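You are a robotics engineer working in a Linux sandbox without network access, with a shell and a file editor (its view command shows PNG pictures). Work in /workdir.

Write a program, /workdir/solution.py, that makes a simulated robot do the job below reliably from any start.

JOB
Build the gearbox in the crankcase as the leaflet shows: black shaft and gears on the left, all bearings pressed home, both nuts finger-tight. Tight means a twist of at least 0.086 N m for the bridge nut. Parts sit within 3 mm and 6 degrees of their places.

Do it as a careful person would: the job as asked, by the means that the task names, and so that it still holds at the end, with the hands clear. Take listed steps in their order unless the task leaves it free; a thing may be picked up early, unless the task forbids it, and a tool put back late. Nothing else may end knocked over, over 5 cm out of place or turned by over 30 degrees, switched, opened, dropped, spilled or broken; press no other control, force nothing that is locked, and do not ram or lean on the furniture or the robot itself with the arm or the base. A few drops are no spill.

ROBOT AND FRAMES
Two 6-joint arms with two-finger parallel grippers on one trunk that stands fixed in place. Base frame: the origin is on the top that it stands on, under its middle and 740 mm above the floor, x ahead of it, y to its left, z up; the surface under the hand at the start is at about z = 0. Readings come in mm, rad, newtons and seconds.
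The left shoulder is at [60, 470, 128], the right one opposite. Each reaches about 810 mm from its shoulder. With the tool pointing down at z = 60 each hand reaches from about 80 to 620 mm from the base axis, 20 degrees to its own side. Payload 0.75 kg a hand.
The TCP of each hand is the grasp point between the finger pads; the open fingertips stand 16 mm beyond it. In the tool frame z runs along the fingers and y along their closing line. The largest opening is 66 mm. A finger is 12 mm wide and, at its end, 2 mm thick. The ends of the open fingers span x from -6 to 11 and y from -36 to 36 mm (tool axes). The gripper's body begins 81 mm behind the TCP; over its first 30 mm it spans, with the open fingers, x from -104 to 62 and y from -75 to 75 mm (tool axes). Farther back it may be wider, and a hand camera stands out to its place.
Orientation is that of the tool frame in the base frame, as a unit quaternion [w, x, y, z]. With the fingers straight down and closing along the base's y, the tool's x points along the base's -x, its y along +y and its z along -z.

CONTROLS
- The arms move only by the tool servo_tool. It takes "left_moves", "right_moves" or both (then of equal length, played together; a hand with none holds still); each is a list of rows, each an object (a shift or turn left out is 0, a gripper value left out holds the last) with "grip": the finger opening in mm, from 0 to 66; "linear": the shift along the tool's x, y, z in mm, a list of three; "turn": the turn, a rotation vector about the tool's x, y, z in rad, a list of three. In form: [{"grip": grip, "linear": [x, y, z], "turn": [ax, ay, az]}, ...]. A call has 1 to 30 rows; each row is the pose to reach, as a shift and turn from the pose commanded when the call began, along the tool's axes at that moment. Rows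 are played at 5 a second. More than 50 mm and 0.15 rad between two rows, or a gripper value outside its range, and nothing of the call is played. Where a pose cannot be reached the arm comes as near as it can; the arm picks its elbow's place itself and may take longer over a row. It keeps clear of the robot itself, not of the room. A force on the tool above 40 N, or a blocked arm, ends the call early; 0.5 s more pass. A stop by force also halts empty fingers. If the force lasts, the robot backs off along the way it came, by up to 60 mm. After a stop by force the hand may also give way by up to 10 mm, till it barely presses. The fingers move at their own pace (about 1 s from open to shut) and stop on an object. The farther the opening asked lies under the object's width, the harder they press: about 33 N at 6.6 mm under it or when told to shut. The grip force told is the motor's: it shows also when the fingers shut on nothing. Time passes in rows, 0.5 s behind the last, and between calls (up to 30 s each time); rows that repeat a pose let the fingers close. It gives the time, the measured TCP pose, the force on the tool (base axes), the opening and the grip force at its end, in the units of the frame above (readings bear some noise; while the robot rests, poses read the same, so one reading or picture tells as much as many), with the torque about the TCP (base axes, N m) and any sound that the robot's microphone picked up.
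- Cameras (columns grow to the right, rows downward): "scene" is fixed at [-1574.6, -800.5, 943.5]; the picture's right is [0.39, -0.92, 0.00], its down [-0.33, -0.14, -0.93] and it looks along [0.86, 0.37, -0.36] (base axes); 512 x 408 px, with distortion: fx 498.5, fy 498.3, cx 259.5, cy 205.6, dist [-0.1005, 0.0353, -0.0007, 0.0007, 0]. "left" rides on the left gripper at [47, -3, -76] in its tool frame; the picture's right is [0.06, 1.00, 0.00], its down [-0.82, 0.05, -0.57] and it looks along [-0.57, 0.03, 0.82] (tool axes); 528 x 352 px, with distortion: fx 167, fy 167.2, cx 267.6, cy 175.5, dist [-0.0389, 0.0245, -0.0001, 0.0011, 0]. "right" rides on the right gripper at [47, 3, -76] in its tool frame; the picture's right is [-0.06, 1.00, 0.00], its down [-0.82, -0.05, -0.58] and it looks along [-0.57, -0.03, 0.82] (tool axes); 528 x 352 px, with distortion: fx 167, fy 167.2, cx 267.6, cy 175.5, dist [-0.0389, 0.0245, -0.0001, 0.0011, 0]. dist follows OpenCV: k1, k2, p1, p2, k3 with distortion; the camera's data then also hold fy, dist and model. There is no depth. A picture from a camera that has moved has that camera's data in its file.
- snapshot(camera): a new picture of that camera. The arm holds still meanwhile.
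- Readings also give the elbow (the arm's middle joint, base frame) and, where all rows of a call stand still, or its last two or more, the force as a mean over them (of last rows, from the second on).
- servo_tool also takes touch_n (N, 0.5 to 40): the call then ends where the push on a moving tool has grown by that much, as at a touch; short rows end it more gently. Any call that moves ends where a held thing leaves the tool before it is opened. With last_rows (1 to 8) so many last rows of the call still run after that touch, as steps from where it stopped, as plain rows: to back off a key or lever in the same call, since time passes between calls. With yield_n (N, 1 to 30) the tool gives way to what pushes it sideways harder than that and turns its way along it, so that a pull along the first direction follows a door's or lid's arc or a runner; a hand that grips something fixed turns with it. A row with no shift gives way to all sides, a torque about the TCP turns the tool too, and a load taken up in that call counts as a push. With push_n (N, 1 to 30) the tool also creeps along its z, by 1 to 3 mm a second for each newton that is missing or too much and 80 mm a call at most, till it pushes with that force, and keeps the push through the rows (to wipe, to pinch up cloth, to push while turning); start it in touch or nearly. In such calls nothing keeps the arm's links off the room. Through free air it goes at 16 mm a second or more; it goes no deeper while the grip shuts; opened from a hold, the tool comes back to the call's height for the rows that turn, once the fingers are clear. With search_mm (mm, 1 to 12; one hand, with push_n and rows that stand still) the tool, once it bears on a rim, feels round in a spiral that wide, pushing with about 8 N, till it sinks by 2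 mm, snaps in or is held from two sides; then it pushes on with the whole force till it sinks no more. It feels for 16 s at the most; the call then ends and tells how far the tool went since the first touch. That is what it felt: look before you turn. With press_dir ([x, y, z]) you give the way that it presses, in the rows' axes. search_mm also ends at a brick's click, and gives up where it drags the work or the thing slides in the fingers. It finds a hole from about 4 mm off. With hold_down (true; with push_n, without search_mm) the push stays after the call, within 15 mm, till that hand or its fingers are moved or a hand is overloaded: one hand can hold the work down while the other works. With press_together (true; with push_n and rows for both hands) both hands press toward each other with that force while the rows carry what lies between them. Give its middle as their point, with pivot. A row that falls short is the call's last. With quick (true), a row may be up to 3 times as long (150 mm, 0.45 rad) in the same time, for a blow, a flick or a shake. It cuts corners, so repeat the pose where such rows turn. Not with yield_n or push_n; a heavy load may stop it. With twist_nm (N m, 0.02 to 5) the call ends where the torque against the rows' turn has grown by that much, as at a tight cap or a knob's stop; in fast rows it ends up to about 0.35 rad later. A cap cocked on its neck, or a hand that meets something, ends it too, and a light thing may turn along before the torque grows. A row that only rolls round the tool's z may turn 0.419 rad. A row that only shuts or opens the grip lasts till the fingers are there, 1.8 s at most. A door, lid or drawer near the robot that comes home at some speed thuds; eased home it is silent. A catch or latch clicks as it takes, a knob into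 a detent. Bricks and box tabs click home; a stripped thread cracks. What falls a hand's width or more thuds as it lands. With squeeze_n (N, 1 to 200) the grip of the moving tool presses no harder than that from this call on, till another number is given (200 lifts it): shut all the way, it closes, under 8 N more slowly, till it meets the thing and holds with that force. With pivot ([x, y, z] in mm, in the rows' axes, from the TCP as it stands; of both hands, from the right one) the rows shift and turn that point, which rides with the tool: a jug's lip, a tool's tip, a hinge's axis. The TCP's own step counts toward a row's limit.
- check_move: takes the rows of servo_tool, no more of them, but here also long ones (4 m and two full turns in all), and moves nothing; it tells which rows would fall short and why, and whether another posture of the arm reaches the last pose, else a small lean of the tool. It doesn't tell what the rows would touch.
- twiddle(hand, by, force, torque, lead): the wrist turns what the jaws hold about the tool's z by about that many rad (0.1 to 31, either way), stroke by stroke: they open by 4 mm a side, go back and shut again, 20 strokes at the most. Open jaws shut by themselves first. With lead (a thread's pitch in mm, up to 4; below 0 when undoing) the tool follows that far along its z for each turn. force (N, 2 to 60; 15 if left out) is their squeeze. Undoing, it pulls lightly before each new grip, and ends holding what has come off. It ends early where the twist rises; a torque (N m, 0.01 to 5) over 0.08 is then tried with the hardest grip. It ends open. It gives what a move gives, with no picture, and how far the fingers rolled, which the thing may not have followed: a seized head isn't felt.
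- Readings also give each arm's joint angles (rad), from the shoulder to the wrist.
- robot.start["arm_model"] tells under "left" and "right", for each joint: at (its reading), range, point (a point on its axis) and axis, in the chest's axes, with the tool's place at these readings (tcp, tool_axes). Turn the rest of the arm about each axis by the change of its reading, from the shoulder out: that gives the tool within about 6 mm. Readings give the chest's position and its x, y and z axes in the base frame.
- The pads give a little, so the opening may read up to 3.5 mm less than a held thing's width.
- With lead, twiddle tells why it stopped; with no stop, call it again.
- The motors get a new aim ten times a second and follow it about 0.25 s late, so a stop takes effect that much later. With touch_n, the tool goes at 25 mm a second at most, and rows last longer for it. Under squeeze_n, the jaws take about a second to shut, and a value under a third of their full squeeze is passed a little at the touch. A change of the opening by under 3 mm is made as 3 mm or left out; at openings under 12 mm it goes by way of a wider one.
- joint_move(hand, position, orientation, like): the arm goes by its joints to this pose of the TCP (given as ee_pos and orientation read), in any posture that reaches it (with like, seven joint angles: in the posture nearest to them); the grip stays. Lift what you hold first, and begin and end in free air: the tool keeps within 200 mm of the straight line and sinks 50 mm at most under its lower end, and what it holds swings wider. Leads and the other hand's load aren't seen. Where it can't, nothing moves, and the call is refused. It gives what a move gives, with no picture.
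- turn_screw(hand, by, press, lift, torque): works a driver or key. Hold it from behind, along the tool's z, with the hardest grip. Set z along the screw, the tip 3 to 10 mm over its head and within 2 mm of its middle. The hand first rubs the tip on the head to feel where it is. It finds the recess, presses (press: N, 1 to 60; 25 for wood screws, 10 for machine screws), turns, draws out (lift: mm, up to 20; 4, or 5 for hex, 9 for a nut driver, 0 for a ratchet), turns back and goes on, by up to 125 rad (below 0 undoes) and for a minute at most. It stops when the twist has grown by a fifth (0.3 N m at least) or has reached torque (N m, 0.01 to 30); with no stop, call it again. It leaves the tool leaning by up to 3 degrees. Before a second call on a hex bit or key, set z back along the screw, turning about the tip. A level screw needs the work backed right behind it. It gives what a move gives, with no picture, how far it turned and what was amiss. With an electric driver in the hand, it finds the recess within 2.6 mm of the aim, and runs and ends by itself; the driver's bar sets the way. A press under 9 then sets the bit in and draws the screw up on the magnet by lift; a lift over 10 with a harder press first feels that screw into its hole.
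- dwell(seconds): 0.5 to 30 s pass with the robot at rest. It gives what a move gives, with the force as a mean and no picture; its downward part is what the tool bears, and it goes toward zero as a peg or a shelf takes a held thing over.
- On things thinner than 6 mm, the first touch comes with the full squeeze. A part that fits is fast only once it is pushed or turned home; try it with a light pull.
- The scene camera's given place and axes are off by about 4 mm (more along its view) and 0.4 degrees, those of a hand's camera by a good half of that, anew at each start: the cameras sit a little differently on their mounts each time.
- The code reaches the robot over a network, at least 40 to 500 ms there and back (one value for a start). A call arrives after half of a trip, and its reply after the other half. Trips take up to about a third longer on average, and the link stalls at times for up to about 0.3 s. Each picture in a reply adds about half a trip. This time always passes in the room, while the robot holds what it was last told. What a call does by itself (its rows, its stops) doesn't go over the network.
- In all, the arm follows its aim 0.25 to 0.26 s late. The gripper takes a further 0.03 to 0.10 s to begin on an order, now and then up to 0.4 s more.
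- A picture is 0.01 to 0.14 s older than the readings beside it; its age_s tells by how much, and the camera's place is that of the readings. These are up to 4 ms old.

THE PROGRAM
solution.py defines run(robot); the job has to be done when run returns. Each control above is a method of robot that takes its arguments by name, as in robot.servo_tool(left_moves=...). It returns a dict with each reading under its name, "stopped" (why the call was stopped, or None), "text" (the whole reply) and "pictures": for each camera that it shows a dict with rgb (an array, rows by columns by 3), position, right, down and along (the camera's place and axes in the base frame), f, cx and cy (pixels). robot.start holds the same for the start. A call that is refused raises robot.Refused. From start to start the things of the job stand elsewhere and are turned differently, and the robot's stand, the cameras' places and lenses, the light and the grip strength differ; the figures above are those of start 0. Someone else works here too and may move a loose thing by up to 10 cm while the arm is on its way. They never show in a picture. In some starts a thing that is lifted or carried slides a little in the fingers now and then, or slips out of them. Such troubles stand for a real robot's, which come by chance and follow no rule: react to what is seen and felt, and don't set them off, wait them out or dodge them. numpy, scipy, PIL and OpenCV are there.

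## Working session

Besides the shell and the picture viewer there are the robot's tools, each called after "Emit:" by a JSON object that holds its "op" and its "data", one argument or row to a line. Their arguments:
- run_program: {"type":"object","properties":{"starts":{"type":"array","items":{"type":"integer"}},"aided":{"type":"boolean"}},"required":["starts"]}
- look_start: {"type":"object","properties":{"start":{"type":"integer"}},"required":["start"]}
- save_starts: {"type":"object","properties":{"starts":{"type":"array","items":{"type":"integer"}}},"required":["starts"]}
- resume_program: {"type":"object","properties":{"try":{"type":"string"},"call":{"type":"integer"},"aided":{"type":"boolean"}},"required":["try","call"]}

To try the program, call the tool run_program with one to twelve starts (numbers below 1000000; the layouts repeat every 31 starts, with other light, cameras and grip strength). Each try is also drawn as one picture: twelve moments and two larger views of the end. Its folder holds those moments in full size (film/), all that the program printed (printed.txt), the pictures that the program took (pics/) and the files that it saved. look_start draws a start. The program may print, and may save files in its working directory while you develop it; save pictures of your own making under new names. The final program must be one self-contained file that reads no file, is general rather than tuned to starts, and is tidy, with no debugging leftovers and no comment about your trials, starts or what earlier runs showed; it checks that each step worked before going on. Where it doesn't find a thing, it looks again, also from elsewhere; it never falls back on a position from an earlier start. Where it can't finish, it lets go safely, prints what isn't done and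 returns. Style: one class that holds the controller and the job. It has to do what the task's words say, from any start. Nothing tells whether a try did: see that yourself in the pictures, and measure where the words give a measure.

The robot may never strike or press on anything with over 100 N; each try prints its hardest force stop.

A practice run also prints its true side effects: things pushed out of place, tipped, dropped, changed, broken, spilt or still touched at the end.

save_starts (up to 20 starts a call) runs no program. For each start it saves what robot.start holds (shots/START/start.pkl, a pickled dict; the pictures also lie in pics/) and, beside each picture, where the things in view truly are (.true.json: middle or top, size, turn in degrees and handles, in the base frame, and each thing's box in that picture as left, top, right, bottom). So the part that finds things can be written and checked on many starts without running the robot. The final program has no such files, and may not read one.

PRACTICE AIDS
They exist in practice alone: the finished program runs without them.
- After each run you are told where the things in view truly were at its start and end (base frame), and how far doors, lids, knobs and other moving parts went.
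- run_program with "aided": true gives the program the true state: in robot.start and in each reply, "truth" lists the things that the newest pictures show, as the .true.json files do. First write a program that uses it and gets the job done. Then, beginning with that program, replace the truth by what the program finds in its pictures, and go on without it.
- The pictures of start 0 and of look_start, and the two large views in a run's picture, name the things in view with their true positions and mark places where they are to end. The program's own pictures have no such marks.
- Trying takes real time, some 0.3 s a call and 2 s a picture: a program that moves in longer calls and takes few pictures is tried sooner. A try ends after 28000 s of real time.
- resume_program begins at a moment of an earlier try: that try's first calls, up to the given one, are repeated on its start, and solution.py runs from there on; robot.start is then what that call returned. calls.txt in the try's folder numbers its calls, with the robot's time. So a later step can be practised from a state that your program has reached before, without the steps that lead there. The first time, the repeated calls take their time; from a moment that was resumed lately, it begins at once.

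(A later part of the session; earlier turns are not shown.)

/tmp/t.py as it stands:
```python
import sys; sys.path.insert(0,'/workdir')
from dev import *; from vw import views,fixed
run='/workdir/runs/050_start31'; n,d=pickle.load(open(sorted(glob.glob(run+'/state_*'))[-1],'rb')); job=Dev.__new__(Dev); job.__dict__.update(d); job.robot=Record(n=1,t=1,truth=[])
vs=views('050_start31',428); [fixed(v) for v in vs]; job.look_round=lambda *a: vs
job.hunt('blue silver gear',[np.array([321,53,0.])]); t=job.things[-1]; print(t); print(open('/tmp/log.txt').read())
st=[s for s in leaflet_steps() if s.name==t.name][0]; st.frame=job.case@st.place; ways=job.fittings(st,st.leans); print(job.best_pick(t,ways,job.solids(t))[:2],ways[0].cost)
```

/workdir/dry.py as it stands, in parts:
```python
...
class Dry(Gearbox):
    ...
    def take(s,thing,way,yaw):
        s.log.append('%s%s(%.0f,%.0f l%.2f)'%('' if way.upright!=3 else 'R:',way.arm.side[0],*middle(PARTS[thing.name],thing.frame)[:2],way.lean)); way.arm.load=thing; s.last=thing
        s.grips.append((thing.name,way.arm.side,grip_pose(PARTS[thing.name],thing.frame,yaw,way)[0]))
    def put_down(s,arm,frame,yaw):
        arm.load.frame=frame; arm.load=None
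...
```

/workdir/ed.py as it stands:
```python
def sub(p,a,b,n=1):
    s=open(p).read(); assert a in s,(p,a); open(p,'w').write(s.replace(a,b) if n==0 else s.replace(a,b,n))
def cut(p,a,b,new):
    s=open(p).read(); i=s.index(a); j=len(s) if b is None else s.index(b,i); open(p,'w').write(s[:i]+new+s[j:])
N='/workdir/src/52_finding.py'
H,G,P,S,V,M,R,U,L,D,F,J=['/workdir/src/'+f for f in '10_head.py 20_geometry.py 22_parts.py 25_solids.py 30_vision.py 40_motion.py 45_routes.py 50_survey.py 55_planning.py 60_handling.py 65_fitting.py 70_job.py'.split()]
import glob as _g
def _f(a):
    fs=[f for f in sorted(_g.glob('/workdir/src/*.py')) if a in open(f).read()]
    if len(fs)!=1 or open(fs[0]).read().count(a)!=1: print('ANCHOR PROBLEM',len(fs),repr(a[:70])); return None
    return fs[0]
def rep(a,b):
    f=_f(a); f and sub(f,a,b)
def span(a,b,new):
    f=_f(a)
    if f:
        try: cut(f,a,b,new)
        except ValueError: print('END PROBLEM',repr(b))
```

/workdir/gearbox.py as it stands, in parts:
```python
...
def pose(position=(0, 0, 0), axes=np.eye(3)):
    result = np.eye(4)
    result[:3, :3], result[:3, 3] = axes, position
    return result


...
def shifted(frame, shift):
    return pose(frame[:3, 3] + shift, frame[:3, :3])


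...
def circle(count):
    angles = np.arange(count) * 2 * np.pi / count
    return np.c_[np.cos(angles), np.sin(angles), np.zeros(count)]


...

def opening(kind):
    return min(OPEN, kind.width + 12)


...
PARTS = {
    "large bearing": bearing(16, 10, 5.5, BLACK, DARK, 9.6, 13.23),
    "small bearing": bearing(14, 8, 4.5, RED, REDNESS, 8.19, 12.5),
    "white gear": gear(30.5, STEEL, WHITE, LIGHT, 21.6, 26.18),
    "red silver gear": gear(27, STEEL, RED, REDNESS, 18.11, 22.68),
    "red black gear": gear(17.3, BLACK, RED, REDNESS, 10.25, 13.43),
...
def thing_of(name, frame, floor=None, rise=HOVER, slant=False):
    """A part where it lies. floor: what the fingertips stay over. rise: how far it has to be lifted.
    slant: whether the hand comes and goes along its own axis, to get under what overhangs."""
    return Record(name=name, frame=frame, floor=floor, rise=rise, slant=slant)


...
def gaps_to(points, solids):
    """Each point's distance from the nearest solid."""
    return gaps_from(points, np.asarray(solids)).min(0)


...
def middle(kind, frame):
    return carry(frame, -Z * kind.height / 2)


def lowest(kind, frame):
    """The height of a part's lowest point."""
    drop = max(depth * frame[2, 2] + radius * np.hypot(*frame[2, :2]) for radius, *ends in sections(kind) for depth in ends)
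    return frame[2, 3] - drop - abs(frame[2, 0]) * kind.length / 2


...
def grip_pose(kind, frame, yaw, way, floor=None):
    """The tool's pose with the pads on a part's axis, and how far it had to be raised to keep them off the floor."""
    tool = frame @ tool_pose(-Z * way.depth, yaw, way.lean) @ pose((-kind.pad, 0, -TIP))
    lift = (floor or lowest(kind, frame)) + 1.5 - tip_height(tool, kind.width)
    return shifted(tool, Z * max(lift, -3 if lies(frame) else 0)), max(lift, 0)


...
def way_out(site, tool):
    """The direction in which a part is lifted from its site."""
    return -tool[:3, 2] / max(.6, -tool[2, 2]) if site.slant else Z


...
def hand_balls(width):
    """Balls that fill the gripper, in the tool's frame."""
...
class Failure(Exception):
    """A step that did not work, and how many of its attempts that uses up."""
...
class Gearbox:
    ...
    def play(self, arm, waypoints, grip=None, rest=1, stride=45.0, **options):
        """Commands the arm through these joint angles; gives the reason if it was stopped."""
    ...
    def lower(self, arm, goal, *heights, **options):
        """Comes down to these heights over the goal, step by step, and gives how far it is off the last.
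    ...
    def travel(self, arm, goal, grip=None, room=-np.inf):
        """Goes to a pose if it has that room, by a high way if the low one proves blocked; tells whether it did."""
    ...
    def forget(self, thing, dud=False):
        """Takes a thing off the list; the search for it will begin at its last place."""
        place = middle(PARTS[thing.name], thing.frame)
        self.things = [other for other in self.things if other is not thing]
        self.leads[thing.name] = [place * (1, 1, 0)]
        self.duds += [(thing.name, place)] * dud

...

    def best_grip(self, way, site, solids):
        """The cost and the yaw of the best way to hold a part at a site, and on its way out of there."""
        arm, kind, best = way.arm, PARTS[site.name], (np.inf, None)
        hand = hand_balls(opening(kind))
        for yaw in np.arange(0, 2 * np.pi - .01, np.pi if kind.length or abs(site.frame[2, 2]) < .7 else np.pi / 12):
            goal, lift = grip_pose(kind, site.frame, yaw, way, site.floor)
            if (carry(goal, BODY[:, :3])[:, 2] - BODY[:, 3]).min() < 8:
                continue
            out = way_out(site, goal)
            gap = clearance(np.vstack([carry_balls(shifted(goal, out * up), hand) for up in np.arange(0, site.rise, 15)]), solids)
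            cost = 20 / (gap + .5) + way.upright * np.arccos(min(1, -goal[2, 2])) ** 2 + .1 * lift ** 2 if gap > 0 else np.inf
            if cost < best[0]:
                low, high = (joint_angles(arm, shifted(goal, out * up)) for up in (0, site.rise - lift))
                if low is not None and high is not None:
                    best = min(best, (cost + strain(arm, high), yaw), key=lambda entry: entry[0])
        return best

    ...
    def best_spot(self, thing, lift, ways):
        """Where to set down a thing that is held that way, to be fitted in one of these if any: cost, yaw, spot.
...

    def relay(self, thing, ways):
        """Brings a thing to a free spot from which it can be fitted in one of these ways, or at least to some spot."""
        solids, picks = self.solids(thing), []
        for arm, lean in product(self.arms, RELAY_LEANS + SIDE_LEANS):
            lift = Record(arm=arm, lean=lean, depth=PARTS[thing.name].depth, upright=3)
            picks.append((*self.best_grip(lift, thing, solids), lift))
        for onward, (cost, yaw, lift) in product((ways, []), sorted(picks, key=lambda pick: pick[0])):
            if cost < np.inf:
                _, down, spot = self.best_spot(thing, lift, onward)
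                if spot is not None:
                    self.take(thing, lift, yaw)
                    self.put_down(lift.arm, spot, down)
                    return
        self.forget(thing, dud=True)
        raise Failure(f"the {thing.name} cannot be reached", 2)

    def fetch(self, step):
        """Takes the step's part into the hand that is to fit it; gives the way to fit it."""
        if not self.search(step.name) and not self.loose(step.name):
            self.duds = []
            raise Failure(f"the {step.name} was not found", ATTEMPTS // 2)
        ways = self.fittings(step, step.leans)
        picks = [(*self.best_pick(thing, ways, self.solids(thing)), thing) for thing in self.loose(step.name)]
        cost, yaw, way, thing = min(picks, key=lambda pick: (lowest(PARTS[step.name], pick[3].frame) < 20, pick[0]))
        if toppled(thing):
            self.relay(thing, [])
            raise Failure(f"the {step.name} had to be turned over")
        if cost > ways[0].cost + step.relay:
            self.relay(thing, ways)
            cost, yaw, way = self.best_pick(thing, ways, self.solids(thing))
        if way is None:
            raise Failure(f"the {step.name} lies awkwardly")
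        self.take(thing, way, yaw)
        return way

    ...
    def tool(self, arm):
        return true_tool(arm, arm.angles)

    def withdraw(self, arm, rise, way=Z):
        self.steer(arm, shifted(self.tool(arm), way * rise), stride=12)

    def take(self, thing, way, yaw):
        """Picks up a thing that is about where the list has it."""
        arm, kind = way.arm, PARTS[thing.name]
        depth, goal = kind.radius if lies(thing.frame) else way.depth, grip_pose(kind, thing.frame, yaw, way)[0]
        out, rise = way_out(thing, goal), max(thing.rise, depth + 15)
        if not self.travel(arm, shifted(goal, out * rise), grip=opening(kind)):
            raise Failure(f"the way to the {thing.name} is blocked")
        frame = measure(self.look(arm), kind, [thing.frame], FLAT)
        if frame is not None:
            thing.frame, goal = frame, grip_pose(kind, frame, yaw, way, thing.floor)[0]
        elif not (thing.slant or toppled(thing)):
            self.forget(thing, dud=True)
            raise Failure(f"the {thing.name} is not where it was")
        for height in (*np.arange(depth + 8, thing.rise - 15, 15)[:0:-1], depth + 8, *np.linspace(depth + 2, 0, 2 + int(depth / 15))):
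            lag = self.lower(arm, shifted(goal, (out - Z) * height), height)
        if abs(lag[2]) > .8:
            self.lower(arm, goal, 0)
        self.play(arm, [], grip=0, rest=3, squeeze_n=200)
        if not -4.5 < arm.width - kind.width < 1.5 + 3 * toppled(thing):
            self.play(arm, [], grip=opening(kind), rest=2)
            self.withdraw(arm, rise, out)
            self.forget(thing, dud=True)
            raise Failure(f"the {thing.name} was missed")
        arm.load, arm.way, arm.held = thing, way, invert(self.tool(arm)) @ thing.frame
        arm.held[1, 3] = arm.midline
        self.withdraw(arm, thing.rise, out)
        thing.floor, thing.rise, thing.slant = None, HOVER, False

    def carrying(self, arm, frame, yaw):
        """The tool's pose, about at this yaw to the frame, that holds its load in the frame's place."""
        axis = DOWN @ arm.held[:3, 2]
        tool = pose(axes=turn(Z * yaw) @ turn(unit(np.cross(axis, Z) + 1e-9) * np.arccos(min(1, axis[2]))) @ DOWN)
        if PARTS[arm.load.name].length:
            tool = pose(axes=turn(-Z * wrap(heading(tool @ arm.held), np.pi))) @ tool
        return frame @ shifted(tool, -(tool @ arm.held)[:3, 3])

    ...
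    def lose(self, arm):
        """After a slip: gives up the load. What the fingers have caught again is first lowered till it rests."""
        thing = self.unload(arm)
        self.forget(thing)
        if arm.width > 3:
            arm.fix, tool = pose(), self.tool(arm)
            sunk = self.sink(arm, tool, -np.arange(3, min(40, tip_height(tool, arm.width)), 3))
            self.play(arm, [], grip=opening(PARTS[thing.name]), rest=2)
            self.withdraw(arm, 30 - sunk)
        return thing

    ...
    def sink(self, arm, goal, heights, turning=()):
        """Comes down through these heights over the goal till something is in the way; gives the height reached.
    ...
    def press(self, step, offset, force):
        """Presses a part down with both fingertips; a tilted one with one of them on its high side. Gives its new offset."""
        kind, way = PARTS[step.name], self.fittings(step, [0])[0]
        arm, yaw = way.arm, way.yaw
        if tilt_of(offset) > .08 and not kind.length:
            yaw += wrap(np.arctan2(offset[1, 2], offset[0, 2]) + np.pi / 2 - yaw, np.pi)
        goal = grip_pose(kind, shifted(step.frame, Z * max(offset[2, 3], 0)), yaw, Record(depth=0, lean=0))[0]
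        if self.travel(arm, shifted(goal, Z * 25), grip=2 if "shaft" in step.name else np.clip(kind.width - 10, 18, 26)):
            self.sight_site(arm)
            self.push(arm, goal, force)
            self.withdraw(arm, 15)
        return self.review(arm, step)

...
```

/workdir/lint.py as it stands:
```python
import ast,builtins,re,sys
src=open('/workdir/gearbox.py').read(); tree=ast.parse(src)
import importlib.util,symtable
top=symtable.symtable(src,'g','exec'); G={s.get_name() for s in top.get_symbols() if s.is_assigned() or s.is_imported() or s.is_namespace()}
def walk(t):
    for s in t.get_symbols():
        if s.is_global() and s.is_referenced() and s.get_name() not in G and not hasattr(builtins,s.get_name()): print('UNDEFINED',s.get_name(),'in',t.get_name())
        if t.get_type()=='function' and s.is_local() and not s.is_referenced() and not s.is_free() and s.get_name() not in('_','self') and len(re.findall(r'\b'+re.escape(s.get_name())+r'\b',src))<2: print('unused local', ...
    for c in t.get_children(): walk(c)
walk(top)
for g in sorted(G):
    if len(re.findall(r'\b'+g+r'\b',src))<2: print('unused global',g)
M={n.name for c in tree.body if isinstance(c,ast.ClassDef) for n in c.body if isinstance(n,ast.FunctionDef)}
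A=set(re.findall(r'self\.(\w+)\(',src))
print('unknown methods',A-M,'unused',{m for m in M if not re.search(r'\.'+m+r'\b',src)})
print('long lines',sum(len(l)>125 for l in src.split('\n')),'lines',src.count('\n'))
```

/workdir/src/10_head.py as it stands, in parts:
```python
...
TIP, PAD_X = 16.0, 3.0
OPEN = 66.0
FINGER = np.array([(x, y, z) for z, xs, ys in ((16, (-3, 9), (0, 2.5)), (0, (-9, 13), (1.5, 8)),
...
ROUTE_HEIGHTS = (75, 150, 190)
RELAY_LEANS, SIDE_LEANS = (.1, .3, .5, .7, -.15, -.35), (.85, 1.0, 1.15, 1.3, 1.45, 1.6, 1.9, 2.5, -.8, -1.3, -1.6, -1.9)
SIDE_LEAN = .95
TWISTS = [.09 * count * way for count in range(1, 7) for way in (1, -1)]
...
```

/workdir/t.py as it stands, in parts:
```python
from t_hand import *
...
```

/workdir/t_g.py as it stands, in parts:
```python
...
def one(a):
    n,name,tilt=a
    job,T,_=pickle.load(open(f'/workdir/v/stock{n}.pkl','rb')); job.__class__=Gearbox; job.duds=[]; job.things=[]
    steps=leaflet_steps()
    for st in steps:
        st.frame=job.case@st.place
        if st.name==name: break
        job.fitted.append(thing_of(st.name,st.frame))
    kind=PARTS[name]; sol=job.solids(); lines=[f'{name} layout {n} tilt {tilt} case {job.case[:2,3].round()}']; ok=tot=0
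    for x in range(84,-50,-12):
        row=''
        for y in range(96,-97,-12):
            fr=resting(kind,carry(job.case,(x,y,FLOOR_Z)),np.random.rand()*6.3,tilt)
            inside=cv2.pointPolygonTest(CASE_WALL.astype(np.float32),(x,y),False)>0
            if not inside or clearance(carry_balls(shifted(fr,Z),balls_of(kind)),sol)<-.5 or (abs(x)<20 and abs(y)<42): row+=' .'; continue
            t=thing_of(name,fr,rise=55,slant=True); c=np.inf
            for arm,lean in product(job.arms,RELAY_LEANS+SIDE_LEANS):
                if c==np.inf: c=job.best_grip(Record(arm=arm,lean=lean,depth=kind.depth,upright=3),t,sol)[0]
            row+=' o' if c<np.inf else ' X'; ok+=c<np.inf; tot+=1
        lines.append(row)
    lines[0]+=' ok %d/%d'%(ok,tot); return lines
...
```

```bash
cd /workdir; grep -n "opening(" src/*.py | cut -c1-150; cat > e2.py <<'E'
from ed import *
rep('''def opening(kind):
    return min(OPEN, kind.width + 12)
''','''def opening(site):
    return min(OPEN, PARTS[site.name].width + (7 if site.slant else 12))
''')
rep('''    def best_grip(self, way, site, solids):''','''    def best_grip(self, way, site, solids, width=None):''')
rep('hand = hand_balls(opening(kind))','hand = hand_balls(width or opening(site))')
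rep('shifted(goal, out * rise), grip=opening(kind))','shifted(goal, out * rise), grip=opening(thing))')
rep('''            self.play(arm, [], grip=opening(kind), rest=2)
            self.withdraw(arm, rise, out)''','''            self.play(arm, [], grip=opening(thing), rest=2)
            self.withdraw(arm, rise, out)''')
rep('grip=opening(PARTS[thing.name])','grip=opening(thing)')
sub(F,'opening(kind)','opening(step)',0)
span('''    def relay(self, thing, ways):''','''    def fetch(''','''    def lifts(self, site, depth, width=None):
        """The ways to get at a site with either arm and at any lean, cheapest first, as (cost, yaw, way)."""
        ways = [Record(arm=arm, lean=lean, depth=depth, upright=3) for arm, lean in product(self.arms, LEANS)]
        picks = [(*self.best_grip(way, site, self.solids(site), width), way) for way in ways]
        return sorted((pick for pick in picks if pick[0] < np.inf), key=lambda pick: pick[0])

    def relay(self, thing, ways):
        """Brings a thing to a free spot from which it can be fitted in one of these ways, or at least to some spot."""
        for onward, (_, yaw, lift) in product((ways, []), self.lifts(thing, PARTS[thing.name].depth)):
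            _, down, spot = self.best_spot(thing, lift, onward)
            if spot is not None:
                self.take(thing, lift, yaw)
                self.put_down(lift.arm, spot, down)
                return
        self.drag(thing)
        raise Failure(f"the fingers could not get round the {thing.name}")

''')
rep('''    def carrying(self, arm, frame, yaw):''','''    def drag(self, thing):
        """Draws a thing towards the open, with the shut fingertips pressed on it."""
        kind, solids = PARTS[thing.name], self.solids(thing)
        centre, foot = middle(kind, thing.frame), lowest(kind, thing.frame)
        around = solids[solids[:, 14] - solids[:, 11] > foot + 3]
        shift = max(circle(16) * 25, key=lambda shift: gaps_to(centre + np.outer((.2, .5, 1), shift), around).sum())
        site = thing_of(thing.name, pose(centre + Z * (centre[2] - foot)), rise=55, slant=True)
        self.forget(thing, dud=True)
        for _, yaw, way in self.lifts(site, 0, SHUT)[:1]:
            arm, goal = way.arm, grip_pose(kind, site.frame, yaw, way)[0]
            out = way_out(site, goal)
            if self.travel(arm, shifted(goal, out * site.rise), grip=SHUT):
                arm.fix = pose()
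                self.lower(arm, shifted(goal, (out - Z) * 30), 30)
                self.lower(arm, shifted(goal, (out - Z) * 8), 8)
                self.sink(arm, goal, (2, -2, -5, -8))
                self.shift(arm, shifted(self.tool(arm), shift), force=-4 * Z, stride=5, touch_n=15)
                self.withdraw(arm, site.rise, out)

    def carrying(self, arm, frame, yaw):''')
rep('OPEN = 66.0','OPEN, SHUT = 66.0, 2.0')
rep('grip=2 if "shaft"','grip=SHUT if "shaft"')
span('RELAY_LEANS, SIDE_LEANS =','SIDE_LEAN = ','LEANS = (.1, .3, .5, .7, .85, 1.0, 1.15, 1.3, 1.45, 1.6, 1.9, 2.5, -.15, -.35, -.8, -1.3, -1.6, -1.9)\n')
E
python3 e2.py; python3 build.py; python3 lint.py; sed -i 's/RELAY_LEANS+SIDE_LEANS/LEANS/' t_g.py dry.py; cat >> /tmp/t.py <<'E'
print([(round(c,1),round(y,1),w.arm.side,w.lean) for c,y,w in job.lifts(t,8)])
job.travel=lambda arm,goal,**k: print('travel',arm.side,goal[:3,3],goal[:3,2],k) or True
job.lower=job.sink=job.withdraw=lambda *a,**k: None
job.shift=lambda arm,g,**k: print('shift',g[:3,3]-job.tool(arm)[:3,3])
job.drag(t)
E
cd /tmp; python3 t.py | tail -3; cd /workdir; python3 t_g.py | grep layout
```

```text
src/20_geometry.py:162:def opening(kind):
src/52_finding.py:8:        hidden = ndimage.binary_opening(self.far_bench <= 0, np.ones((4, 17)))
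src/55_planning.py:7:        hand = hand_balls(opening(kind))
src/60_handling.py:15:        if not self.travel(arm, shifted(goal, out * rise), grip=opening(kind)):
src/60_handling.py:29:            self.play(arm, [], grip=opening(kind), rest=2)
src/60_handling.py:84:            self.play(arm, [], grip=opening(PARTS[thing.name]), rest=2)
src/65_fitting.py:88:        if not self.travel(arm, shifted(goal, Z * (top + 25)), grip=opening(kind)):
src/65_fitting.py:101:            self.play(arm, [], grip=opening(kind), rest=2)
src/65_fitting.py:105:        self.play(arm, [], grip=opening(kind), rest=2)
unknown methods set() unused set()
long lines 18 lines 2031
[]
travel right [225.78 -25.78 113.56] [ 0.29  0.08 -0.96] {'grip': 2.0}
shift [ 0. 25.  0.]
spacer layout 5 tilt 0 case [277.   1.] ok 50/62   | small bearing layout 5 tilt 0 case [277.   1.] ok 45/55 | nut layout 5 tilt 0 case [277.   1.] ok 65/85     
small bearing layout 3 tilt 0 case [280. 149.] ok 44/55 | red black gear layout 3 tilt 0 case [280. 149.] ok 31/37 | large bearing layout 3 tilt 1.57 case [280. 149.] ok 52/70
```

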